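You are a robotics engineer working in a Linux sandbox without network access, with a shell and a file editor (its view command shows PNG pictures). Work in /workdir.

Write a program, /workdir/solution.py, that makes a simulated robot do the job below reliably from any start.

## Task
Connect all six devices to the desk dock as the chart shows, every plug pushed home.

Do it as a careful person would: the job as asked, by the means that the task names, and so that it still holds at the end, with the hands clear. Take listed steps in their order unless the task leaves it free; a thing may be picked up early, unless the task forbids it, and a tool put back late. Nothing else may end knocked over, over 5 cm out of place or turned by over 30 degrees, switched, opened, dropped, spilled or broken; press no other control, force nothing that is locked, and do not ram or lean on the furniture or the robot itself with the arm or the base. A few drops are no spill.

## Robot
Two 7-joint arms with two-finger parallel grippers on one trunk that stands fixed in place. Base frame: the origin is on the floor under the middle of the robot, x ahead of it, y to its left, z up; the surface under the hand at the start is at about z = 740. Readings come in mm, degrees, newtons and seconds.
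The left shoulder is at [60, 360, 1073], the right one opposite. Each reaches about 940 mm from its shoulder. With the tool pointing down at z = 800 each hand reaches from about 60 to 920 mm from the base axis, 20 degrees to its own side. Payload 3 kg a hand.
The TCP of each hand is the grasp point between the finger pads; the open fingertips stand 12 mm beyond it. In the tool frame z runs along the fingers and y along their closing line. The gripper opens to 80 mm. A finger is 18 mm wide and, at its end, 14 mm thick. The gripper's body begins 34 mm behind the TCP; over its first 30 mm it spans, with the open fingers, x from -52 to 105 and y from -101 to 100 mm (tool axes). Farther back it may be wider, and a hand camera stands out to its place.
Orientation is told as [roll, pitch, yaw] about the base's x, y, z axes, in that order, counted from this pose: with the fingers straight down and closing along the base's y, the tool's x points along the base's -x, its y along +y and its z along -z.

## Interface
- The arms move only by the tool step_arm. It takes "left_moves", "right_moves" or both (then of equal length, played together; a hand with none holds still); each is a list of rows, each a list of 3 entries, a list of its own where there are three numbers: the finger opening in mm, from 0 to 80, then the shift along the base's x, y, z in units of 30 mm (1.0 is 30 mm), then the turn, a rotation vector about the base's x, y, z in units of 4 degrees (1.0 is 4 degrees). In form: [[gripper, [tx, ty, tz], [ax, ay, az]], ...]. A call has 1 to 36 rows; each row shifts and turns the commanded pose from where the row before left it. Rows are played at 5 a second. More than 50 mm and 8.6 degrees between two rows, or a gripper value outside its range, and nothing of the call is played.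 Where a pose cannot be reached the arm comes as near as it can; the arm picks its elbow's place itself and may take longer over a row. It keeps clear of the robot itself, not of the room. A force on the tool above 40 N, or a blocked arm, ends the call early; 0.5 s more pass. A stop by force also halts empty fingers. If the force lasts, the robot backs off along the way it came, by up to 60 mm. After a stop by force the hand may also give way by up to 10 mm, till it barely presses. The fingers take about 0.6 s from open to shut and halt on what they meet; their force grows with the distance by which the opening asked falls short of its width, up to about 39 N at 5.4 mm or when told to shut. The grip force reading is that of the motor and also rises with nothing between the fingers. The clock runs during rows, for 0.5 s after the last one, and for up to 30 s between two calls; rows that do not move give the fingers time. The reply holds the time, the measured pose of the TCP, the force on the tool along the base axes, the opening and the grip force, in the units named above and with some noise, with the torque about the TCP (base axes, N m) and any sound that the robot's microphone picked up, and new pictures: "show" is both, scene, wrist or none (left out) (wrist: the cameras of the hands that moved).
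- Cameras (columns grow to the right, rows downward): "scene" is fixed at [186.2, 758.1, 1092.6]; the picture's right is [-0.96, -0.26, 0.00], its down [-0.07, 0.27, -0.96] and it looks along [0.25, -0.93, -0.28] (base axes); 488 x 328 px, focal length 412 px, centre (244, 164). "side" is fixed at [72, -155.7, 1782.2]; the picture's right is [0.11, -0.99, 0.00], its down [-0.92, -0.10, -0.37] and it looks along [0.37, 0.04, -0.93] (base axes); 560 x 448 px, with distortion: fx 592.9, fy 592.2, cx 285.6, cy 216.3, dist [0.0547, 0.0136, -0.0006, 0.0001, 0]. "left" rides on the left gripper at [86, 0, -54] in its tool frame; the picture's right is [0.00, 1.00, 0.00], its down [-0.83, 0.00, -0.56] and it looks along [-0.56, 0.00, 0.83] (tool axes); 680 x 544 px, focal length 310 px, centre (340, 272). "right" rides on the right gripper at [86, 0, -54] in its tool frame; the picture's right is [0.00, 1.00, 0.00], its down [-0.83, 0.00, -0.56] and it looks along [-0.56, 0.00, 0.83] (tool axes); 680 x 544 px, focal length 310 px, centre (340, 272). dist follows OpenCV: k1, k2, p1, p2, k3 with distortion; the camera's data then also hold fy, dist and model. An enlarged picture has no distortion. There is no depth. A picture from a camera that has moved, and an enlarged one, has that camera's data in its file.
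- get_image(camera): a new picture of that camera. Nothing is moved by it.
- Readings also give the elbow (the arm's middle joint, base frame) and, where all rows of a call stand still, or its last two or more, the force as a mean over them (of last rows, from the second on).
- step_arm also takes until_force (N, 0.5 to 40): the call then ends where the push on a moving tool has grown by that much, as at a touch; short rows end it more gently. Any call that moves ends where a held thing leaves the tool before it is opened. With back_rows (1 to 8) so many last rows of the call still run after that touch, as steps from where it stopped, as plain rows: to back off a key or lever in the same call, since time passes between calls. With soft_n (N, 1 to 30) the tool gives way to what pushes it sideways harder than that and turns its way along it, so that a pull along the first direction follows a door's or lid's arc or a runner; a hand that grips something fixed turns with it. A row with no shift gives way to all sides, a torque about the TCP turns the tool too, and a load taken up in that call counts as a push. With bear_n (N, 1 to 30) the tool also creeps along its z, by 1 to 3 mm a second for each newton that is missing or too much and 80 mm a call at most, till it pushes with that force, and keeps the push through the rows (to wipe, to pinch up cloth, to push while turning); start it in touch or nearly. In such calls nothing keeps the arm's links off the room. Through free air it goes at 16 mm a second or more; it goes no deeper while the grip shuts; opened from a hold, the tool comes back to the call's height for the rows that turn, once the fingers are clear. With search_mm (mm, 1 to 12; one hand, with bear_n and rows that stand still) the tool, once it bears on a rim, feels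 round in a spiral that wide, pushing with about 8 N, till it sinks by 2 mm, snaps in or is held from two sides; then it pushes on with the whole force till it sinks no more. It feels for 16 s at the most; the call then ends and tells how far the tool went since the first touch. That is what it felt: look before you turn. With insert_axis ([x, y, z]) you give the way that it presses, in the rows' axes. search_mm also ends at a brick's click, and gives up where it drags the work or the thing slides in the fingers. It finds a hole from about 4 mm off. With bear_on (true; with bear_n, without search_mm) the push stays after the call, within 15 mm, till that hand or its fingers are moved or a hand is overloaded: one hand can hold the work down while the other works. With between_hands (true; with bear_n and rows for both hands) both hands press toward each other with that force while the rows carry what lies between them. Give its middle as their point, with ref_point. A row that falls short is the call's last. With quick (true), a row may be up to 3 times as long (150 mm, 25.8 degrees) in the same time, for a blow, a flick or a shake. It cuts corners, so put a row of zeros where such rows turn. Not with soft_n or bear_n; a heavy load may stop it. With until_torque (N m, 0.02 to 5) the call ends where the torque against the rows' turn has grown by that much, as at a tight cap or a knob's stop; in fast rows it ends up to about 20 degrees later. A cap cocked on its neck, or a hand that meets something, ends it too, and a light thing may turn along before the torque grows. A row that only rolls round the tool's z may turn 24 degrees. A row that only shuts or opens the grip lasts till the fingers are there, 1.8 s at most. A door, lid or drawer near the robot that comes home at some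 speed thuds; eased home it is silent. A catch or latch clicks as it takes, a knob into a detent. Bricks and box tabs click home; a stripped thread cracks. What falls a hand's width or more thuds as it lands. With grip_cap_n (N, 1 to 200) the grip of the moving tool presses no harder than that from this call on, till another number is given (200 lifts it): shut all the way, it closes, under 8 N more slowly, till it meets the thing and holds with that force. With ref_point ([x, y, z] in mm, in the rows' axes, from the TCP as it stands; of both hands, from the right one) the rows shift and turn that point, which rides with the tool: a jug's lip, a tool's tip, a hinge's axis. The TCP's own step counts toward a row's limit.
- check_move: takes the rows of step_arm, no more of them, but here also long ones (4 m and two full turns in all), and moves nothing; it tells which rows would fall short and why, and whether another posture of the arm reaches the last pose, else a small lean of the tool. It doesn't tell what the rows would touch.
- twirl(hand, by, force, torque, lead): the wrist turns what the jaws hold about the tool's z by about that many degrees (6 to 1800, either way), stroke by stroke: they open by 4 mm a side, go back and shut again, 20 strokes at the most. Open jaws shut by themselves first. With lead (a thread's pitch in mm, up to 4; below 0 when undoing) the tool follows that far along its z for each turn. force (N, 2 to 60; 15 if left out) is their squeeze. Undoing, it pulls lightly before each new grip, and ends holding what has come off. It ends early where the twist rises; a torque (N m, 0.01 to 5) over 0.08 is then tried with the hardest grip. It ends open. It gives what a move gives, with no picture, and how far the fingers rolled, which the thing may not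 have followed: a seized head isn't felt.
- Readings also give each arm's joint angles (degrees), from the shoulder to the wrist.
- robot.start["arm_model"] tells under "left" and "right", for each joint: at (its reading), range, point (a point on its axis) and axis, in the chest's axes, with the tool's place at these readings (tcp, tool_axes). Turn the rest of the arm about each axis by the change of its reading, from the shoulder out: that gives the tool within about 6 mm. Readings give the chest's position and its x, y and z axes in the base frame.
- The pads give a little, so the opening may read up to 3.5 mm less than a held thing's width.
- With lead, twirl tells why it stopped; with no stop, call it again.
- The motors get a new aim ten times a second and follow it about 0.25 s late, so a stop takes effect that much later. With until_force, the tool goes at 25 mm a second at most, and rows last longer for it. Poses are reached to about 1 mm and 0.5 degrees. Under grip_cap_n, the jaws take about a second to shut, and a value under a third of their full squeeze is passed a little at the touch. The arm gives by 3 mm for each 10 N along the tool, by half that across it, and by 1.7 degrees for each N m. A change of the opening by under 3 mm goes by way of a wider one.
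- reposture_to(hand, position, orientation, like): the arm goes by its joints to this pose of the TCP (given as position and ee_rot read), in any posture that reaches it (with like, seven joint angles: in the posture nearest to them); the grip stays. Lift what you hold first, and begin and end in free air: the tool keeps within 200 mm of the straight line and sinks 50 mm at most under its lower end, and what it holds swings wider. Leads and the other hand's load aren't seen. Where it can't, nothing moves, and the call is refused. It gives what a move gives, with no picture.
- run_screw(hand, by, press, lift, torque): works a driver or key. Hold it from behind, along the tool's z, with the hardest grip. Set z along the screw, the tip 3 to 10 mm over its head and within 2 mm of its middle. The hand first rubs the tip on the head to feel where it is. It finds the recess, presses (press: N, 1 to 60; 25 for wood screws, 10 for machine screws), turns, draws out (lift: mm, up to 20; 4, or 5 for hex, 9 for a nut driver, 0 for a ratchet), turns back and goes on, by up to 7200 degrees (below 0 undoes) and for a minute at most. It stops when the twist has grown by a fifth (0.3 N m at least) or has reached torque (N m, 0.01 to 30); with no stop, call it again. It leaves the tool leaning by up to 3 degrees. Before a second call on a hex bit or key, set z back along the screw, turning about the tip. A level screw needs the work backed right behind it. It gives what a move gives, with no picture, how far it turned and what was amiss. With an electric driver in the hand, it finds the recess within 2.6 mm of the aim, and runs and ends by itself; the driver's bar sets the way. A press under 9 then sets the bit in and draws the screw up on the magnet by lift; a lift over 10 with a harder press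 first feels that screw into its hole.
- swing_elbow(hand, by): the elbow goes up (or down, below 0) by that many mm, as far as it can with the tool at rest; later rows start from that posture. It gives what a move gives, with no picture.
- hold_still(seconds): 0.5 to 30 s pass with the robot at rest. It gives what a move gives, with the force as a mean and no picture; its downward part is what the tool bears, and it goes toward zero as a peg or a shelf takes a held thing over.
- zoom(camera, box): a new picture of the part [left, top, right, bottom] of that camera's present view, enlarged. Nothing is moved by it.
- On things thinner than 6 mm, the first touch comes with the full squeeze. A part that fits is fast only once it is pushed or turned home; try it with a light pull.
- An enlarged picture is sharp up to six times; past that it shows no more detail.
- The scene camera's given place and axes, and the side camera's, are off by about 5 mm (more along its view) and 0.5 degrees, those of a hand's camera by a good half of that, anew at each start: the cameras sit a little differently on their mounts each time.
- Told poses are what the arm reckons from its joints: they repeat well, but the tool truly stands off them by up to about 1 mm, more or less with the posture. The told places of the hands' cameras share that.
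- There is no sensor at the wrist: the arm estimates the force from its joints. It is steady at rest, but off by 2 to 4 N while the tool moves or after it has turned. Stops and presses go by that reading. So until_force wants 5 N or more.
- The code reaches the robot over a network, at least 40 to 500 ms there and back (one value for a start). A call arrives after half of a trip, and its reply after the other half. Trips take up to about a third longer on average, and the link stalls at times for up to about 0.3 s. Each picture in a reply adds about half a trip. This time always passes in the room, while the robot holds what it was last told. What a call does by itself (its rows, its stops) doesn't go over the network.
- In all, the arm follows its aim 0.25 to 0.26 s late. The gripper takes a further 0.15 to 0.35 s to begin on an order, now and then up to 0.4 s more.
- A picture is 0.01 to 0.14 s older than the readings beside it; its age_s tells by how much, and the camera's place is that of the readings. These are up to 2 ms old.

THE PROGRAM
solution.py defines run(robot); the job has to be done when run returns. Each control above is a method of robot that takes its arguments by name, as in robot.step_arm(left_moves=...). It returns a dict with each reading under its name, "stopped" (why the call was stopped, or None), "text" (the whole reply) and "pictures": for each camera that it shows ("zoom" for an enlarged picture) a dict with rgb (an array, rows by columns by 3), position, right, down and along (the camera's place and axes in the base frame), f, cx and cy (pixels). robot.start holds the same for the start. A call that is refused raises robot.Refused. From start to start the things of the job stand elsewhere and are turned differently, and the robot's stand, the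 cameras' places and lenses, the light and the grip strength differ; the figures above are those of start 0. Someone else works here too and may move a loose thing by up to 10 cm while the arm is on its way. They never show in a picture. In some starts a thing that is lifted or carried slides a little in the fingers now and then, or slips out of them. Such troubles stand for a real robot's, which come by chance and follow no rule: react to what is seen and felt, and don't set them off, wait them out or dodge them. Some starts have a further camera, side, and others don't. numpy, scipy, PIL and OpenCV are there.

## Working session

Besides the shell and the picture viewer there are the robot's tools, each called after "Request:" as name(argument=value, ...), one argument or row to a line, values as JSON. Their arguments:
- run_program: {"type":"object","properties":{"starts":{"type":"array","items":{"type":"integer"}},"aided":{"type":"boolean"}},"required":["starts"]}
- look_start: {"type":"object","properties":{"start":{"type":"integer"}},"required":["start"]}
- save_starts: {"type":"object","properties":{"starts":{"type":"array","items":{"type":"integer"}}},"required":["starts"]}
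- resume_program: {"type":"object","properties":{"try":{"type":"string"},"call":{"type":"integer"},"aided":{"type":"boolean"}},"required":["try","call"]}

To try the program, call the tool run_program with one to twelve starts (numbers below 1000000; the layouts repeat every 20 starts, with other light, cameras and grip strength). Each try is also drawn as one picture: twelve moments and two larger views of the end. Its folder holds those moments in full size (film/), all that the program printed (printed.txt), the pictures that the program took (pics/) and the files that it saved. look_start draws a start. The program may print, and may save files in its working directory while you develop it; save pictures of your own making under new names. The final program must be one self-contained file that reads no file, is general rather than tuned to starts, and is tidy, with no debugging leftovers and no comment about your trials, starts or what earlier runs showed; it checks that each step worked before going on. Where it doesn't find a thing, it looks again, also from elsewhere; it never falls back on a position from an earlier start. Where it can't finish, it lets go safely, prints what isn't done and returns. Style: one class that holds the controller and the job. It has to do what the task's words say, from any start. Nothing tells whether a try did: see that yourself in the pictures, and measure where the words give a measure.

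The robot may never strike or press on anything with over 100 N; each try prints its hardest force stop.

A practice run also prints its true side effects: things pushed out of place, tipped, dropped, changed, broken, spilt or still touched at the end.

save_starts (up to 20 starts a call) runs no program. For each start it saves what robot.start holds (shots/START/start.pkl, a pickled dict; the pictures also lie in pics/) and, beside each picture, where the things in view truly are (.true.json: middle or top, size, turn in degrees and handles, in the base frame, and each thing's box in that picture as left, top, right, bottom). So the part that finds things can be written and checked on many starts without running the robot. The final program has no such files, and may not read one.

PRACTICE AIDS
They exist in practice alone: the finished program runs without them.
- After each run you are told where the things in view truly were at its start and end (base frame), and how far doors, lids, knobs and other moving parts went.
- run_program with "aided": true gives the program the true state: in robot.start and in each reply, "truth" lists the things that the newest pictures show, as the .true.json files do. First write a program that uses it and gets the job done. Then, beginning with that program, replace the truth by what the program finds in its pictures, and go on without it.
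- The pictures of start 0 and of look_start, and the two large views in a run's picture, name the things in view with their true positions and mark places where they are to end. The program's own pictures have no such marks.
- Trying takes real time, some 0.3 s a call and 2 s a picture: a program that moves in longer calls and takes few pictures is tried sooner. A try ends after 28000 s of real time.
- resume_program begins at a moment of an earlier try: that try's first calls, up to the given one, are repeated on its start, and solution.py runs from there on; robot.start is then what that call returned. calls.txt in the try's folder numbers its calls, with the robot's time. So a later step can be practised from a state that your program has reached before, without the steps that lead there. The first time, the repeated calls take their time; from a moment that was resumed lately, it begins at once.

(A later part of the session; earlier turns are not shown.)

Request:
run_program(
  starts=[145,149,151,156,146,147,157,140,152,159,141,143],
)

```text
start 145: the program ran to its end; ended at 1288 s after 690 calls; force stops 6, the hardest at 42 N; side effects: none; picture: runs/031_start145/film.png
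truly, at the start (base frame, mm): yellow lead middle [410.0, 133.0, 743.0]; yellow plug middle [527.0, -58.0, 747.0], turned -93.0 degrees; yellow plug middle [543.0, 313.0, 747.0], turned -93.0 degrees; blue lead middle [333.0, 75.0, 742.0]; blue plug middle [397.0, -60.0, 745.0], turned -104.0 degrees; blue plug middle [452.0, 164.0, 745.0], turned -104.0 degrees; black lead middle [503.0, 96.0, 744.0]; black plug middle [538.0, 35.0, 745.0], turned -90.0 degrees; green lead middle [431.0, -208.0, 746.0]; green plug middle [502.0, -169.0, 746.0], turned -96.0 degrees; green plug middle [491.0, -264.0, 746.0], turned -99.0 degrees; red lead middle [388.0, -233.0, 743.0]; red plug middle [468.0, -109.0, 745.0], turned -83.0 degrees; red plug middle [493.0, -334.0, 746.0], turned -82.0 degrees; white lead middle [467.0, -318.0, 742.0]; white plug middle [551.0, -110.0, 745.0], turned -81.0 degrees
truly, at the end (base frame, mm): yellow lead middle [476.0, 153.0, 749.0]; yellow plug middle [595.0, -37.0, 768.0], turned -90.0 degrees; yellow plug middle [595.0, 310.0, 768.0], turned -90.0 degrees; blue lead middle [489.0, 107.0, 752.0]; blue plug middle [593.0, 1.0, 768.0], turned -90.0 degrees; blue plug middle [578.0, 218.0, 768.0], turned -90.0 degrees; black lead middle [524.0, 88.0, 751.0]; black plug middle [593.0, 39.0, 768.0], turned -90.0 degrees; green lead middle [591.0, -172.0, 771.0]; green plug middle [589.0, -116.0, 773.0], turned -83.0 degrees; green plug middle [570.0, -230.0, 752.0], turned -113.0 degrees; red lead middle [402.0, -255.0, 743.0]; red plug middle [476.0, -145.0, 745.0], turned -90.0 degrees; red plug middle [519.0, -349.0, 745.0], turned -84.0 degrees; white lead middle [335.0, -313.0, 741.0]; white plug middle [491.0, -125.0, 745.0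], turned -80.0 degrees
hand falls short
675 s: the green lead is out of reach of the fingers
678 s: the green lead is out of reach of the fingers
684 s: the right hand was stopped: stopped in row 3 (right hand): the force on the tool passed its limit at 40 N (the readings are from after the stop); the commanded pose is now the measured one
724 s: the green port of the speaker is not where it was
764 s: the green lead is out of reach of the fingers
767 s: the green lead is out of reach of the fingers
780 s: the right hand was stopped: stopped in row 13 (right hand): the force on the tool passed its limit at 42 N (the readings are from after the stop); the commanded pose is now the measured one
807 s: the green lead is out of reach of the fingers
811 s: the green lead is out of reach of the fingers
813 s: the green plug is out of reach of the fingers
832 s: the red port of the dock is not where it was
915 s: the fingers did not close on the green plug alone
950 s: the green lead is out of reach of the fingers
970 s: the fingers did not close on the green plug alone
992 s: the fingers did not close on the red plug alone
1003 s: the fingers do not get down to the desk beside the red lead
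1022 s: the red port of the dock is not where it was
1073 s: the fingers do not get down to the desk beside the white lead
1084 s: the fingers do not get down to the desk beside the white lead
1120 s: the fingers do not get down to the desk beside the white lead
1131 s: the fingers do not get down to the desk beside the white lead
1133 s: the white plug is out of reach of the fingers
1155 s: the red port of the microphone is not where it was
1176 s: the fingers do not get down to the desk beside the red lead
1210 s: the fingers do not get down to the desk beside the white lead
1222 s: the fingers do not get down to the desk beside the white lead
1224 s: the white plug is out of reach of the fingers
1240 s: the fingers do not get down to the desk beside the red lead
1251 s: the fingers do not get down to the desk beside the red lead
1267 s: the fingers do not get down to the desk beside the red lead
1279 s: the fingers do not get down to the desk beside the red lead
1280 s: the red plug is out of reach of the fingers
Not done: the white plug in the dock.
Not done: the white plug in the projector.
Not done: the red plug in the dock.
Not done: the red plug in the microphone.
Not done: the green plug in the dock.
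Not made sure of: that the green plug is home in the speaker.
t 1287.9 views 139 calls 690

start 149: the program ran to its end; ended at 630 s after 417 calls; force stops 0; side effects: none; picture: runs/031_start149/film.png
truly, at the start (base frame, mm): yellow lead middle [297.0, 126.0, 742.0]; yellow plug middle [422.0, -60.0, 747.0], turned -90.0 degrees; yellow plug middle [422.0, 311.0, 747.0], turned -90.0 degrees; blue lead middle [346.0, 124.0, 742.0]; blue plug middle [408.0, -12.0, 745.0], turned -105.0 degrees; blue plug middle [467.0, 212.0, 745.0], turned -105.0 degrees; black lead middle [393.0, 98.0, 744.0]; black plug middle [426.0, 35.0, 745.0], turned -92.0 degrees; green lead middle [388.0, -189.0, 743.0]; green plug middle [457.0, -149.0, 745.0], turned -95.0 degrees; green plug middle [450.0, -240.0, 745.0], turned -95.0 degrees; red lead middle [347.0, -236.0, 742.0]; red plug middle [419.0, -107.0, 745.0], turned -80.0 degrees; red plug middle [458.0, -335.0, 745.0], turned -80.0 degrees; white lead middle [317.0, -237.0, 742.0]; white plug middle [489.0, -80.0, 745.0], turned -103.0 degrees
truly, at the end (base frame, mm): yellow lead middle [417.0, 141.0, 749.0]; yellow plug middle [545.0, -38.0, 768.0], turned -90.0 degrees; yellow plug middle [545.0, 327.0, 768.0], turned -90.0 degrees; blue lead middle [440.0, 106.0, 753.0]; blue plug middle [543.0, 0.0, 768.0], turned -90.0 degrees; blue plug middle [528.0, 216.0, 768.0], turned -91.0 degrees; black lead middle [469.0, 90.0, 751.0]; black plug middle [543.0, 38.0, 768.0], turned -90.0 degrees; green lead middle [482.0, -199.0, 764.0]; green plug middle [545.0, -152.0, 768.0], turned -90.0 degrees; green plug middle [550.0, -245.0, 768.0], turned -90.0 degrees; red lead middle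 [456.0, -231.0, 752.0]; red plug middle [542.0, -114.0, 768.0], turned -90.0 degrees; red plug middle [552.0, -347.0, 768.0], turned -90.0 degrees; white lead middle [407.0, -265.0, 750.0]; white plug middle [543.0, -76.0, 768.0], turned -90.0 degrees
t 630.3 views 101 calls 417

start 151: the program ran to its end; ended at 728 s after 472 calls; force stops 1, the hardest at 40 N; side effects: none; picture: runs/031_start151/film.png
truly, at the start (base frame, mm): yellow lead middle [351.0, 149.0, 742.0]; yellow plug middle [480.0, -35.0, 747.0], turned -89.0 degrees; yellow plug middle [474.0, 336.0, 747.0], turned -89.0 degrees; blue lead middle [380.0, 112.0, 742.0]; blue plug middle [476.0, -3.0, 745.0], turned -91.0 degrees; blue plug middle [475.0, 228.0, 745.0], turned -89.0 degrees; black lead middle [405.0, 113.0, 744.0]; black plug middle [431.0, 46.0, 745.0], turned -99.0 degrees; green lead middle [421.0, -199.0, 743.0]; green plug middle [490.0, -157.0, 745.0], turned -94.0 degrees; green plug middle [484.0, -249.0, 745.0], turned -94.0 degrees; red lead middle [350.0, -238.0, 742.0]; red plug middle [413.0, -103.0, 745.0], turned -76.0 degrees; red plug middle [467.0, -328.0, 745.0], turned -76.0 degrees; white lead middle [339.0, -292.0, 743.0]; white plug middle [496.0, -115.0, 745.0], turned -98.0 degrees
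truly, at the end (base frame, mm): yellow lead middle [420.0, 136.0, 748.0]; yellow plug middle [544.0, -50.0, 768.0], turned -91.0 degrees; yellow plug middle [545.0, 321.0, 768.0], turned -90.0 degrees; blue lead middle [441.0, 95.0, 752.0]; blue plug middle [543.0, -12.0, 768.0], turned -90.0 degrees; blue plug middle [528.0, 207.0, 768.0], turned -90.0 degrees; black lead middle [466.0, 74.0, 752.0]; black plug middle [543.0, 26.0, 768.0], turned -90.0 degrees; green lead middle [483.0, -214.0, 764.0]; green plug middle [545.0, -164.0, 768.0], turned -90.0 degrees; green plug middle [550.0, -263.0, 768.0], turned -90.0 degrees; red lead middle [454.0, -243.0, 752.0]; red plug middle [542.0, -126.0, 768.0], turned -90.0 degrees; red plug middle [552.0, -357.0, 768.0], turned -90.0 degrees; white lead middle [415.0, -291.0, 749.0]; white plug middle [543.0, -88.0, 769.0], turned -90.0 degrees
t 727.9 views 100 calls 472

start 156: the program ran to its end; ended at 694 s after 403 calls; force stops 0; side effects: none; picture: runs/031_start156/film.png
truly, at the start (base frame, mm): yellow lead middle [370.0, 75.0, 736.0]; yellow plug middle [499.0, -108.0, 747.0], turned -89.0 degrees; yellow plug middle [492.0, 263.0, 747.0], turned -89.0 degrees; blue lead middle [516.0, 110.0, 742.0]; blue plug middle [614.0, -2.0, 745.0], turned -87.0 degrees; blue plug middle [606.0, 229.0, 745.0], turned -88.0 degrees; black lead middle [523.0, 82.0, 746.0]; black plug middle [546.0, 13.0, 746.0], turned -102.0 degrees; green lead middle [520.0, -276.0, 743.0]; green plug middle [588.0, -233.0, 745.0], turned -92.0 degrees; green plug middle [584.0, -325.0, 745.0], turned -92.0 degrees; red lead middle [453.0, -277.0, 742.0]; red plug middle [546.0, -162.0, 745.0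], turned -90.0 degrees; red plug middle [545.0, -393.0, 745.0], turned -90.0 degrees; white lead middle [456.0, -317.0, 742.0]; white plug middle [576.0, -128.0, 745.0], turned -89.0 degrees
truly, at the end (base frame, mm): yellow lead middle [516.0, 88.0, 749.0]; yellow plug middle [645.0, -91.0, 768.0], turned -90.0 degrees; yellow plug middle [645.0, 275.0, 768.0], turned -90.0 degrees; blue lead middle [541.0, 56.0, 753.0]; blue plug middle [643.0, -53.0, 768.0], turned -90.0 degrees; blue plug middle [628.0, 169.0, 768.0], turned -90.0 degrees; black lead middle [572.0, 41.0, 751.0]; black plug middle [643.0, -15.0, 768.0], turned -90.0 degrees; green lead middle [583.0, -256.0, 764.0]; green plug middle [646.0, -205.0, 768.0], turned -90.0 degrees; green plug middle [650.0, -304.0, 768.0], turned -89.0 degrees; red lead middle [555.0, -283.0, 752.0]; red plug middle [642.0, -167.0, 768.0], turned -90.0 degrees; red plug middle [652.0, -399.0, 768.0], turned -90.0 degrees; white lead middle [511.0, -310.0, 749.0]; white plug middle [643.0, -129.0, 768.0], turned -90.0 degrees
t 694.2 views 95 calls 403

start 146: the program ran to its end; ended at 596 s after 380 calls; force stops 0; side effects: none; picture: runs/031_start146/film.png
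truly, at the start (base frame, mm): yellow lead middle [350.0, 183.0, 742.0]; yellow plug middle [480.0, 0.0, 747.0], turned -89.0 degrees; yellow plug middle [472.0, 371.0, 747.0], turned -89.0 degrees; blue lead middle [373.0, 135.0, 742.0]; blue plug middle [498.0, 52.0, 745.0], turned -73.0 degrees; blue plug middle [429.0, 273.0, 745.0], turned -73.0 degrees; black lead middle [421.0, 157.0, 744.0]; black plug middle [457.0, 97.0, 745.0], turned -89.0 degrees; green lead middle [373.0, -149.0, 743.0]; green plug middle [449.0, -123.0, 745.0], turned -106.0 degrees; green plug middle [425.0, -211.0, 745.0], turned -106.0 degrees; red lead middle [342.0, -200.0, 743.0]; red plug middle [422.0, -85.0, 746.0], turned -90.0 degrees; red plug middle [449.0, -308.0, 745.0], turned -89.0 degrees; white lead middle [357.0, -219.0, 743.0]; white plug middle [499.0, -45.0, 745.0], turned -95.0 degrees
truly, at the end (base frame, mm): yellow lead middle [417.0, 195.0, 749.0]; yellow plug middle [545.0, 15.0, 768.0], turned -90.0 degrees; yellow plug middle [545.0, 382.0, 768.0], turned -90.0 degrees; blue lead middle [440.0, 159.0, 753.0]; blue plug middle [543.0, 52.0, 768.0], turned -90.0 degrees; blue plug middle [528.0, 271.0, 768.0], turned -90.0 degrees; black lead middle [468.0, 141.0, 751.0]; black plug middle [543.0, 90.0, 768.0], turned -90.0 degrees; green lead middle [482.0, -145.0, 763.0]; green plug middle [546.0, -100.0, 768.0], turned -90.0 degrees; green plug middle [551.0, -192.0, 768.0], turned -90.0 degrees; red lead middle [454.0, -180.0, 754.0]; red plug middle [542.0, -61.0, 768.0], turned -90.0 degrees; red plug middle [552.0, -293.0, 768.0], turned -90.0 degrees; white lead middle [430.0, -206.0, 750.0]; white plug middle [543.0, -23.0, 768.0], turned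 -90.0 degrees
t 596.3 views 81 calls 380

start 147: the program ran to its end; ended at 729 s after 479 calls; force stops 0; side effects: none; picture: runs/031_start147/film.png
truly, at the start (base frame, mm): yellow lead middle [274.0, 212.0, 740.0]; yellow plug middle [341.0, -2.0, 747.0], turned -106.0 degrees; yellow plug middle [446.0, 354.0, 747.0], turned -106.0 degrees; blue lead middle [393.0, 163.0, 742.0]; blue plug middle [488.0, 47.0, 745.0], turned -90.0 degrees; blue plug middle [488.0, 278.0, 745.0], turned -90.0 degrees; black lead middle [450.0, 138.0, 744.0]; black plug middle [488.0, 79.0, 745.0], turned -87.0 degrees; green lead middle [376.0, -174.0, 743.0]; green plug middle [438.0, -122.0, 745.0], turned -85.0 degrees; green plug middle [446.0, -214.0, 745.0], turned -85.0 degrees; red lead middle [374.0, -182.0, 742.0]; red plug middle [480.0, -79.0, 745.0], turned -97.0 degrees; red plug middle [452.0, -308.0, 745.0], turned -97.0 degrees; white lead middle [318.0, -233.0, 742.0]; white plug middle [425.0, -36.0, 745.0], turned -85.0 degrees
truly, at the end (base frame, mm): yellow lead middle [417.0, 188.0, 749.0]; yellow plug middle [545.0, 6.0, 768.0], turned -90.0 degrees; yellow plug middle [545.0, 374.0, 768.0], turned -90.0 degrees; blue lead middle [441.0, 153.0, 752.0]; blue plug middle [543.0, 44.0, 768.0], turned -90.0 degrees; blue plug middle [528.0, 266.0, 768.0], turned -90.0 degrees; black lead middle [471.0, 130.0, 751.0]; black plug middle [543.0, 82.0, 768.0], turned -90.0 degrees; green lead middle [482.0, -153.0, 763.0]; green plug middle [546.0, -108.0, 768.0], turned -90.0 degrees; green plug middle [550.0, -197.0, 768.0], turned -90.0 degrees; red lead middle [456.0, -187.0, 752.0]; red plug middle [542.0,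 -70.0, 768.0], turned -90.0 degrees; red plug middle [552.0, -303.0, 768.0], turned -90.0 degrees; white lead middle [411.0, -214.0, 749.0]; white plug middle [543.0, -32.0, 768.0], turned -90.0 degrees
t 728.5 views 118 calls 479

start 157: the program ran to its end; ended at 645 s after 422 calls; force stops 1, the hardest at 50 N; side effects: none; picture: runs/031_start157/film.png
truly, at the start (base frame, mm): yellow lead middle [351.0, 148.0, 742.0]; yellow plug middle [482.0, -33.0, 747.0], turned -88.0 degrees; yellow plug middle [470.0, 338.0, 747.0], turned -88.0 degrees; blue lead middle [392.0, 108.0, 742.0]; blue plug middle [498.0, 3.0, 745.0], turned -84.0 degrees; blue plug middle [474.0, 233.0, 745.0], turned -84.0 degrees; black lead middle [448.0, 104.0, 744.0]; black plug middle [483.0, 42.0, 745.0], turned -91.0 degrees; green lead middle [372.0, -199.0, 745.0]; green plug middle [448.0, -168.0, 746.0], turned -103.0 degrees; green plug middle [425.0, -260.0, 746.0], turned -104.0 degrees; red lead middle [421.0, -243.0, 742.0]; red plug middle [505.0, -121.0, 745.0], turned -86.0 degrees; red plug middle [523.0, -351.0, 745.0], turned -86.0 degrees; white lead middle [360.0, -274.0, 742.0]; white plug middle [483.0, -87.0, 745.0], turned -90.0 degrees
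truly, at the end (base frame, mm): yellow lead middle [412.0, 140.0, 749.0]; yellow plug middle [545.0, -34.0, 768.0], turned -90.0 degrees; yellow plug middle [545.0, 313.0, 768.0], turned -90.0 degrees; blue lead middle [438.0, 105.0, 752.0]; blue plug middle [543.0, 4.0, 768.0], turned -90.0 degrees; blue plug middle [528.0, 210.0, 768.0], turned -90.0 degrees; black lead middle [471.0, 91.0, 751.0]; black plug middle [543.0, 42.0, 768.0], turned -90.0 degrees; green lead middle [482.0, -196.0, 763.0]; green plug middle [545.0, -147.0, 768.0], turned -90.0 degrees; green plug middle [550.0, -245.0, 768.0], turned -90.0 degrees; red lead middle [457.0, -230.0, 752.0]; red plug middle [542.0, -110.0, 768.0], turned -90.0 degrees; red plug middle [552.0, -348.0, 768.0], turned -90.0 degrees; white lead middle [415.0, -261.0, 750.0]; white plug middle [543.0, -71.0, 768.0], turned -90.0 degrees
180 s: the right hand falls short
254 s: the left hand was stopped: stopped in row 2 (left hand): the force on the tool passed its limit at 50 N (the readings are from after the stop); the commanded pose is now the measured one
t 645.0 views 101 calls 422

start 140: the program ran to its end; ended at 668 s after 343 calls; force stops 4, the hardest at 40 N; side effects: none; picture: runs/031_start140/film.png
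truly, at the start (base frame, mm): yellow lead middle [311.0, 77.0, 742.0]; yellow plug middle [458.0, -92.0, 747.0], turned -83.0 degrees; yellow plug middle [413.0, 276.0, 747.0], turned -83.0 degrees; blue lead middle [376.0, 76.0, 743.0]; blue plug middle [461.0, -43.0, 745.0], turned -93.0 degrees; blue plug middle [480.0, 187.0, 745.0], turned -92.0 degrees; black lead middle [393.0, 82.0, 745.0]; black plug middle [422.0, 22.0, 745.0], turned -96.0 degrees; green lead middle [381.0, -279.0, 745.0]; green plug middle [421.0, -212.0, 746.0], turned -68.0 degrees; green plug middle [461.0, -286.0, 745.0], turned -61.0 degrees; red lead middle [394.0, -285.0, 742.0]; red plug middle [496.0, -178.0, 745.0], turned -93.0 degrees; red plug middle [478.0, -408.0, 745.0], turned -95.0 degrees; white lead middle [331.0, -312.0, 742.0]; white plug middle [459.0, -129.0, 745.0], turned -91.0 degrees
truly, at the end (base frame, mm): yellow lead middle [425.0, 106.0, 748.0]; yellow plug middle [545.0, -91.0, 768.0], turned -90.0 degrees; yellow plug middle [545.0, 308.0, 768.0], turned -90.0 degrees; blue lead middle [444.0, 51.0, 754.0]; blue plug middle [543.0, -53.0, 768.0], turned -90.0 degrees; blue plug middle [528.0, 181.0, 768.0], turned -90.0 degrees; black lead middle [465.0, 41.0, 751.0]; black plug middle [543.0, -15.0, 768.0], turned -90.0 degrees; green lead middle [482.0, -252.0, 763.0]; green plug middle [545.0, -205.0, 768.0], turned -90.0 degrees; green plug middle [550.0, -297.0, 768.0], turned -90.0 degrees; red lead middle [456.0, -286.0, 752.0]; red plug middle [542.0, -167.0, 768.0], turned -90.0 degrees; red plug middle [552.0, -403.0, 768.0], turned -90.0 degrees; white lead middle [413.0, -312.0, 749.0]; white plug middle [543.0, -129.0, 768.0],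 turned -90.0 degrees
t 667.7 views 82 calls 343

start 152: the program ran to its end; ended at 541 s after 344 calls; force stops 1, the hardest at 40 N; side effects: none; picture: runs/031_start152/film.png
truly, at the start (base frame, mm): yellow lead middle [295.0, 174.0, 742.0]; yellow plug middle [381.0, -33.0, 747.0], turned -101.0 degrees; yellow plug middle [455.0, 331.0, 747.0], turned -102.0 degrees; blue lead middle [393.0, 113.0, 742.0]; blue plug middle [488.0, -3.0, 745.0], turned -90.0 degrees; blue plug middle [488.0, 228.0, 745.0], turned -90.0 degrees; black lead middle [424.0, 100.0, 744.0]; black plug middle [458.0, 38.0, 745.0], turned -92.0 degrees; green lead middle [399.0, -225.0, 745.0]; green plug middle [471.0, -192.0, 745.0], turned -99.0 degrees; green plug middle [460.0, -273.0, 745.0], turned -93.0 degrees; red lead middle [406.0, -246.0, 744.0]; red plug middle [487.0, -132.0, 745.0], turned -93.0 degrees; red plug middle [509.0, -360.0, 745.0], turned -90.0 degrees; white lead middle [308.0, -290.0, 742.0]; white plug middle [414.0, -93.0, 745.0], turned -85.0 degrees
truly, at the end (base frame, mm): yellow lead middle [419.0, 149.0, 749.0]; yellow plug middle [545.0, -37.0, 768.0], turned -90.0 degrees; yellow plug middle [545.0, 339.0, 768.0], turned -90.0 degrees; blue lead middle [442.0, 113.0, 752.0]; blue plug middle [543.0, 1.0, 768.0], turned -90.0 degrees; blue plug middle [528.0, 228.0, 768.0], turned -90.0 degrees; black lead middle [472.0, 87.0, 751.0]; black plug middle [543.0, 40.0, 768.0], turned -90.0 degrees; green lead middle [481.0, -194.0, 762.0]; green plug middle [546.0, -150.0, 768.0], turned -90.0 degrees; green plug middle [551.0, -233.0, 768.0], turned -90.0 degrees; red lead middle [467.0, -231.0, 760.0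]; red plug middle [542.0, -112.0, 768.0], turned -90.0 degrees; red plug middle [552.0, -353.0, 768.0], turned -90.0 degrees; white lead middle [414.0, -261.0, 749.0]; white plug middle [543.0, -74.0, 768.0], turned -90.0 degrees
t 540.5 views 77 calls 344

start 159: the program ran to its end; ended at 526 s after 333 calls; force stops 0; side effects: none; picture: runs/031_start159/film.png
truly, at the start (base frame, mm): yellow lead middle [436.0, 142.0, 742.0]; yellow plug middle [565.0, -41.0, 747.0], turned -89.0 degrees; yellow plug middle [558.0, 329.0, 747.0], turned -89.0 degrees; blue lead middle [375.0, 104.0, 744.0]; blue plug middle [473.0, -11.0, 746.0], turned -91.0 degrees; blue plug middle [467.0, 213.0, 746.0], turned -94.0 degrees; black lead middle [483.0, 130.0, 744.0]; black plug middle [510.0, 64.0, 745.0], turned -98.0 degrees; green lead middle [435.0, -227.0, 743.0]; green plug middle [464.0, -152.0, 745.0], turned -56.0 degrees; green plug middle [515.0, -228.0, 745.0], turned -56.0 degrees; red lead middle [395.0, -233.0, 745.0]; red plug middle [460.0, -101.0, 746.0], turned -78.0 degrees; red plug middle [511.0, -327.0, 745.0], turned -78.0 degrees; white lead middle [412.0, -264.0, 742.0]; white plug middle [527.0, -76.0, 745.0], turned -92.0 degrees
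truly, at the end (base frame, mm): yellow lead middle [469.0, 144.0, 748.0]; yellow plug middle [595.0, -41.0, 768.0], turned -90.0 degrees; yellow plug middle [595.0, 335.0, 767.0], turned -90.0 degrees; blue lead middle [492.0, 110.0, 753.0]; blue plug middle [593.0, -3.0, 768.0], turned -90.0 degrees; blue plug middle [578.0, 228.0, 768.0], turned -90.0 degrees; black lead middle [517.0, 92.0, 751.0]; black plug middle [593.0, 35.0, 768.0], turned -90.0 degrees; green lead middle [532.0, -201.0, 764.0]; green plug middle [595.0, -155.0, 768.0], turned -90.0 degrees; green plug middle [600.0, -245.0, 768.0], turned -90.0 degrees; red lead middle [503.0, -228.0, 752.0]; red plug middle [592.0, -117.0, 768.0], turned -90.0 degrees; red plug middle [602.0, -338.0, 768.0], turned -90.0 degrees; white lead middle [461.0, -261.0, 749.0]; white plug middle [593.0, -79.0, 768.0], turned -90.0 degrees
t 525.8 views 75 calls 333

start 141: the program ran to its end; ended at 568 s after 359 calls; force stops 1, the hardest at 40 N; side effects: none; picture: runs/031_start141/film.png
truly, at the start (base frame, mm): yellow lead middle [307.0, 144.0, 742.0]; yellow plug middle [443.0, -34.0, 747.0], turned -86.0 degrees; yellow plug middle [421.0, 336.0, 747.0], turned -87.0 degrees; blue lead middle [430.0, 151.0, 742.0]; blue plug middle [511.0, 38.0, 745.0], turned -83.0 degrees; blue plug middle [483.0, 267.0, 745.0], turned -83.0 degrees; black lead middle [388.0, 102.0, 744.0]; black plug middle [415.0, 36.0, 746.0], turned -98.0 degrees; green lead middle [418.0, -257.0, 743.0]; green plug middle [477.0, -202.0, 745.0], turned -82.0 degrees; green plug middle [490.0, -294.0, 745.0], turned -82.0 degrees; red lead middle [392.0, -251.0, 742.0]; red plug middle [513.0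, -166.0, 745.0], turned -106.0 degrees; red plug middle [449.0, -388.0, 745.0], turned -106.0 degrees; white lead middle [318.0, -281.0, 742.0]; white plug middle [410.0, -77.0, 745.0], turned -81.0 degrees
truly, at the end (base frame, mm): yellow lead middle [414.0, 134.0, 749.0]; yellow plug middle [545.0, -41.0, 768.0], turned -90.0 degrees; yellow plug middle [545.0, 314.0, 768.0], turned -90.0 degrees; blue lead middle [459.0, 121.0, 754.0]; blue plug middle [543.0, -3.0, 768.0], turned -90.0 degrees; blue plug middle [528.0, 233.0, 768.0], turned -90.0 degrees; black lead middle [465.0, 76.0, 754.0]; black plug middle [543.0, 35.0, 768.0], turned -90.0 degrees; green lead middle [482.0, -200.0, 763.0]; green plug middle [546.0, -155.0, 768.0], turned -90.0 degrees; green plug middle [551.0, -243.0, 768.0], turned -90.0 degrees; red lead middle [456.0, -234.0, 752.0]; red plug middle [542.0, -117.0, 768.0], turned -90.0 degrees; red plug middle [552.0, -349.0, 768.0], turned -90.0 degrees; white lead middle [413.0, -263.0, 749.0]; white plug middle [543.0, -79.0, 768.0], turned -90.0 degrees
t 568.4 views 78 calls 359

start 143: the program ran to its end; ended at 559 s after 360 calls; force stops 2, the hardest at 40 N; side effects: none; picture: runs/031_start143/film.png
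truly, at the start (base frame, mm): yellow lead middle [354.0, 84.0, 742.0]; yellow plug middle [474.0, -105.0, 747.0], turned -92.0 degrees; yellow plug middle [484.0, 266.0, 747.0], turned -92.0 degrees; blue lead middle [444.0, 63.0, 742.0]; blue plug middle [538.0, -53.0, 745.0], turned -90.0 degrees; blue plug middle [538.0, 178.0, 745.0], turned -90.0 degrees; black lead middle [494.0, 38.0, 744.0]; black plug middle [533.0, -21.0, 745.0], turned -86.0 degrees; green lead middle [471.0, -244.0, 743.0]; green plug middle [546.0, -213.0, 745.0], turned -102.0 degrees; green plug middle [527.0, -303.0, 745.0], turned -102.0 degrees; red lead middle [414.0, -271.0, 742.0]; red plug middle [515.0, -163.0, 745.0], turned -94.0 degrees; red plug middle [498.0, -393.0, 745.0], turned -94.0 degrees; white lead middle [414.0, -315.0, 742.0]; white plug middle [538.0, -129.0, 745.0], turned -90.0 degrees
truly, at the end (base frame, mm): yellow lead middle [464.0, 79.0, 749.0]; yellow plug middle [595.0, -96.0, 768.0], turned -90.0 degrees; yellow plug middle [595.0, 259.0, 768.0], turned -90.0 degrees; blue lead middle [490.0, 51.0, 753.0]; blue plug middle [593.0, -58.0, 768.0], turned -90.0 degrees; blue plug middle [578.0, 164.0, 768.0], turned -90.0 degrees; black lead middle [518.0, 25.0, 749.0]; black plug middle [593.0, -20.0, 767.0], turned -89.0 degrees; green lead middle [533.0, -260.0, 764.0]; green plug middle [596.0, -210.0, 768.0], turned -90.0 degrees; green plug middle [601.0, -310.0, 768.0], turned -90.0 degrees; red lead middle [506.0, -290.0, 752.0]; red plug middle [592.0, -171.0, 768.0], turned -90.0 degrees; red plug middle [602.0, -407.0, 768.0], turned -90.0 degrees; white lead middle [462.0, -316.0, 749.0]; white plug middle [593.0, -133.0, 768.0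], turned -90.0 degrees
t 558.5 views 87 calls 360
```

```bash
cd /workdir/dev; bash lg.sh 031 | cut -c1-900
```

```text
== 031_start140 t 667.7 views 82 calls 343
  CARRY [STOP#27] [STOP#77] [STOP#78] [STOP#79] gre/doc gre/spe red/doc red/mic whi/doc whi/pro bla/doc blu/doc blu/dri yel/doc yel/rou insp(v74 blu doc 3 True 4.41 0.15 0 0.68 moved 1.47)
== 031_start141 t 568.4 views 78 calls 359
  [STOP#60] gre/doc WAY(red 35) LAY gre/spe dr23 red/doc red/mic whi/doc whi/pro bla/doc WAY(blu 23) LAY dr61 blu/doc blu/dri yel/doc yel/rou
== 031_start143 t 558.5 views 87 calls 360
  [STOP#15] [STOP#59] gre/doc gre/spe red/doc red/mic whi/doc whi/pro bla/doc LAY blu/doc blu/dri yel/doc yel/rou insp(v66 blu doc 3 True 0.39 -0.66 -1 0.72 moved -2.0) insp(v67 blu doc 1 True 0.17 1.08 2 0.48 moved -2.21) REPRESS insp(v68 blu doc 3 True 0.39 -1.5 0 0.73 moved -2.0) insp(v83 blu doc 3 True 2.8 -1.56 0 0.6 moved 2.41) insp(v84 bla doc 3 True 1.54 -1.26 2 0.5 moved 1.37)
== 031_start145 t 1287.9 views 139 calls 690
  CARRY LAY [STOP#70] [STOP#78] bla/doc port(v25 6.4 -6.6 0.32) 
  !! t222 #107 v25 the black port of the dock is not where it was
 LAY gre/doc WAY(whi 13) LAY port(v33 3.8 0.5 0.97) ~ ~ ~ ~ ~ ~ insp(v34 gre doc 1 False -8.79 4.59 2 0.56 moved None) insp(v37 gre doc 1 False 13.34 -5.26 2 0.21 moved None) gre/doc 
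  !! t411 #205 v43 the green lead is out of reach of the fingers
 
  !! t454 #223 v51 the green lead is out of reach of the fingers
 
  !! t458 #225 v52 the green lead is out of reach of the fingers
 
  !! t482 #237 v56 the right hand falls short
 bla/doc blu/doc dr46 blu/dri yel/doc yel/rou gre/doc 
  !! t675 #345 v76 the green lead is out of reach of the fingers
 
  !! t678 #347 v77 the green lead is out of reach of the fingers
 [STOP#351] 
  !! t684 #351 v78 the right hand was stopped: stopped in row 3 (right hand): the force on the tool passed its limit at 40 N (the r
 gre/spe port(v82 1.1 6.7 0.43) 
  !! t724 #371 v82 the green port of the speaker is not where it was
 LAY gre/doc 
  !! t764 #392 v85 the green lead is out of reach of the fingers
 
  !! t767 #394 v86 the green lead is out of reach of the fingers
 [STOP#400] 
  !! t780 #400 v88 the right hand was stopped: stopped in row 13 (right hand): the force on the tool passed its limit at 42 N (the 
 red/doc WAY(gre 3) 
  !! t807 #413 v92 the green lead is out of reach of the fingers
 
  !! t811 #415 v93 the green lead is out of reach of the fingers
 
  !! t813 #417 v94 the green plug is out of reach of the fingers
 port(v97 8.3 5.5 0.55) 
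  !! t832 #429 v97 the red port of the dock is not where it was
 LAY gre/spe ~ ~ ~ ~ ~ ~ insp(v102 gre spe 1 False -5.71 6.15 -7 0.41 moved None) insp(v104 gre spe 1 False -5.63 6.03 -7 0.42 moved None) REPRESS light(-12.0) light(-12.0) 
  !! t915 #482 v104 the fingers did not close on the green plug alone
 gre/doc 
  !! t950 #499 v108 the green lead is out of reach of the fingers
 light(3.4) light(3.4) 
  !! t970 #511 v109 the fingers did not close on the green plug alone
 red/doc light(-12.0) light(-12.0) 
  !! t992 #523 v110 the fingers did not close on the red plug alone
 red/doc 
  !! t1003 #530 v111 the fingers do not get down to the desk beside the red lead
 port(v114 -6.2 -7.2 0.63) 
  !! t1022 #542 v114 the red port of the dock is not where it was
 LAY whi/doc 
  !! t1073 #571 v118 the fingers do not get down to the desk beside the white lead
 
  !! t1084 #577 v119 the fingers do not get down to the desk beside the white lead
 
  !! t1120 #594 v122 the fingers do not get down to the desk beside the white lead
 
  !! t1131 #601 v123 the fingers do not get down to the desk beside the white lead
 
  !! t1133 #602 v124 the white plug is out of reach of the fingers
 red/mic [STOP#608] 
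  !! t1155 #614 v126 the red port of the microphone is not where it was
 LAY red/doc 
  !! t1176 #627 v127 the fingers do not get down to the desk beside the red lead
 [STOP#633] WAY(whi 20) 
  !! t1210 #646 v130 the fingers do not get down to the desk beside the white lead
 
  !! t1222 #653 v131 the fingers do not get down to the desk beside the white lead
 
  !! t1224 #654 v132 the white plug is out of reach of the fingers
 
  !! t1240 #663 v133 the fingers do not get down to the desk beside the red lead
 
  !! t1251 #670 v134 the fingers do not get down to the desk beside the red lead
 
  !! t1267 #679 v136 the fingers do not get down to the desk beside the red lead
 
  !! t1279 #686 v137 the fingers do not get down to the desk beside the red lead
 
  !! t1280 #687 v138 the red plug is out of reach of the fingers

== 031_start146 t 596.3 views 81 calls 380
  CARRY bla/doc blu/doc blu/dri yel/doc yel/rou gre/doc gre/spe LAY red/doc WAY(whi 3) LAY red/mic ~ insp(v61 red mic 3 True 5.77 -0.36 -1 0.65 moved None) whi/doc whi/pro insp(v71 red mic 3 True 5.77 -0.18 -1 0.64 moved 0.0)
== 031_start147 t 728.5 views 118 calls 479
  gre/doc gre/spe dr21 red/doc red/mic whi/doc whi/pro bla/doc blu/doc blu/dri yel/doc yel/rou insp(v68 red doc 3 True 1.01 -0.33 1 0.47 moved -2.17) insp(v69 red doc 1 True 0.42 0.99 0 0.33 moved -2.76) REPRESS insp(v70 red doc 3 True 5.78 -1.38 -1 0.47 moved 2.59) insp(v79 red doc 3 True 1.37 -1.02 1 0.46 moved -4.41) insp(v80 red doc 1 True -2.03 1.08 7 0.35 moved -7.81) REPRESS insp(v81 red doc 3 True 5.57 -1.98 -1 0.48 moved -0.21) insp(v83 yel doc 3 True 2.45 -2.55 -1 0.46 moved 3.29) insp(v91 blu doc 3 True -0.63 -2.46 -1 0.74 moved -3.33) insp(v92 blu doc 1 True -0.46 -3.0 -3 0.5 moved -3.15) REPRESS insp(v96 red doc 3 True 1.82 0.93 1 0.47 moved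 -3.75) insp(v97 red doc 1 True -0.07 2.79 1 0.35 moved -5.64) REPRESS insp(v98 red doc 3 True 2.21 -2.37 -2 0.45 moved -3.36) insp(v107 red doc 3 True -1.36 -1.62 1 0.57 moved -3.57) insp(v108 red doc 1 True -2.73 0.63 7 0.33 moved -4.94
== 031_start149 t 630.3 views 101 calls 417
  CARRY gre/doc insp(v26 gre doc 3 True 5.81 0.21 0 0.63 moved None) gre/spe red/doc red/mic whi/doc whi/pro bla/doc dr33 blu/doc blu/dri yel/doc yel/rou insp(v71 gre doc 3 True -0.56 1.65 0 0.63 moved -6.37) insp(v72 gre doc 1 True -1.68 0.6 -3 0.36 moved -7.49) REPRESS insp(v73 gre doc 3 True -0.7 1.05 0 0.63 moved -6.51) insp(v80 gre doc 3 True 5.81 0.81 0 0.59 moved 6.51) insp(v85 bla doc 3 True 0.39 -0.42 1 0.54 moved -1.64) insp(v86 bla doc 1 True 1.37 -0.24 2 0.33 moved -0.66) REPRESS insp(v87 bla doc 3 True 0.0 -0.42 0 0.62 moved -2.03) insp(v92 bla doc 3 True 2.31 0.0 2 0.49 moved 2.31)
== 031_start151 t 727.9 views 100 calls 472
  [STOP#63] gre/doc gre/spe bla/doc blu/doc insp(v35 blu doc 3 True 5.46 -0.72 -2 0.54 moved None) blu/dri yel/doc yel/rou red/doc WAY(whi 10) LAY dr29 red/mic whi/doc ~ ~ ~ ~ ~ ~ ~ ~ insp(v60 whi doc 1 False -19.11 3.66 -17 0.13 moved None) insp(v62 whi doc 1 False -18.1 0.43 -16 0.16 moved None) whi/doc whi/pro insp(v80 red doc 3 True 5.88 0.24 0 0.48 moved 6.95) insp(v83 blu doc 3 True -0.7 -1.2 0 0.73 moved -5.96) insp(v84 blu doc 1 True -0.03 -0.84 1 0.57 moved -5.3) REPRESS insp(v85 blu doc 3 True 2.73 -0.66 -2 0.53 moved -2.53)
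== 031_start152 t 540.5 views 77 calls 344
  CARRY [STOP#79] bla/doc blu/doc blu/dri yel/doc yel/rou gre/doc WAY(red 3) LAY gre/spe red/doc insp(v54 red doc 3 True 5.39 0.36 0 0.5 moved None) red/mic whi/doc whi/pro
== 031_start156 t 694.2 views 95 calls 403
  CARRY LAY CARRY gre/doc gre/spe red/doc red/mic whi/doc whi/pro bla/doc WAY(blu 34) LAY blu/doc blu/dri yel/doc yel/rou insp(v73 bla doc 3 True -0.7 -0.27 1 0.59 moved -2.52) insp(v74 bla doc 1 True -0.04 -0.15 2 0.35 moved -1.86) REPRESS insp(v76 blu doc 3 True 4.13 -0.21 1 0.64 moved 0.98) insp(v91 blu doc 3 True 5.08 -0.45 0 0.63 moved 1.92) insp(v92 bla doc 3 True 4.93 -0.21 1 0.58 moved 3.22)
== 031_start157 t 645.0 views 101 calls 422
  gre/doc gre/spe LAY 
  !! t180 #107 v25 the right hand falls short
 LAY bla/doc blu/doc [STOP#154] 
  !! t254 #154 v32 the left hand was stopped: stopped in row 2 (left hand): the force on the tool passed its limit at 50 N (the rea
 blu/dri yel/doc yel/rou gre/spe red/doc red/mic whi/doc whi/pro insp(v68 red doc 3 True 2.56 0.57 0 0.59 moved -2.27) insp(v69 red doc 1 True -2.0 -0.93 -1 0.36 moved -6.83) REPRESS insp(v73 blu doc 1 True 0.42 2.58 2 0.53 moved None) insp(v80 blu doc 1 True 0.25 0.99 -1 0.53 moved None) insp(v83 red doc 3 True 2.24 1.29 0 0.53 moved -2.59) insp(v84 red doc 1 True -1.22 0.42 0 0.36 moved -6.05) REPRESS insp(v85 red doc 3 True 2.1 1.23 0 0.54 moved -2.73) insp(v97 blu doc 1 True 0.11 2.07 2 0.54 moved None)
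== 031_start159 t 525.8 views 75 calls 333
  CARRY LAY gre/doc gre/spe red/doc red/mic whi/doc whi/pro bla/doc blu/doc blu/dri yel/doc yel/rou
```

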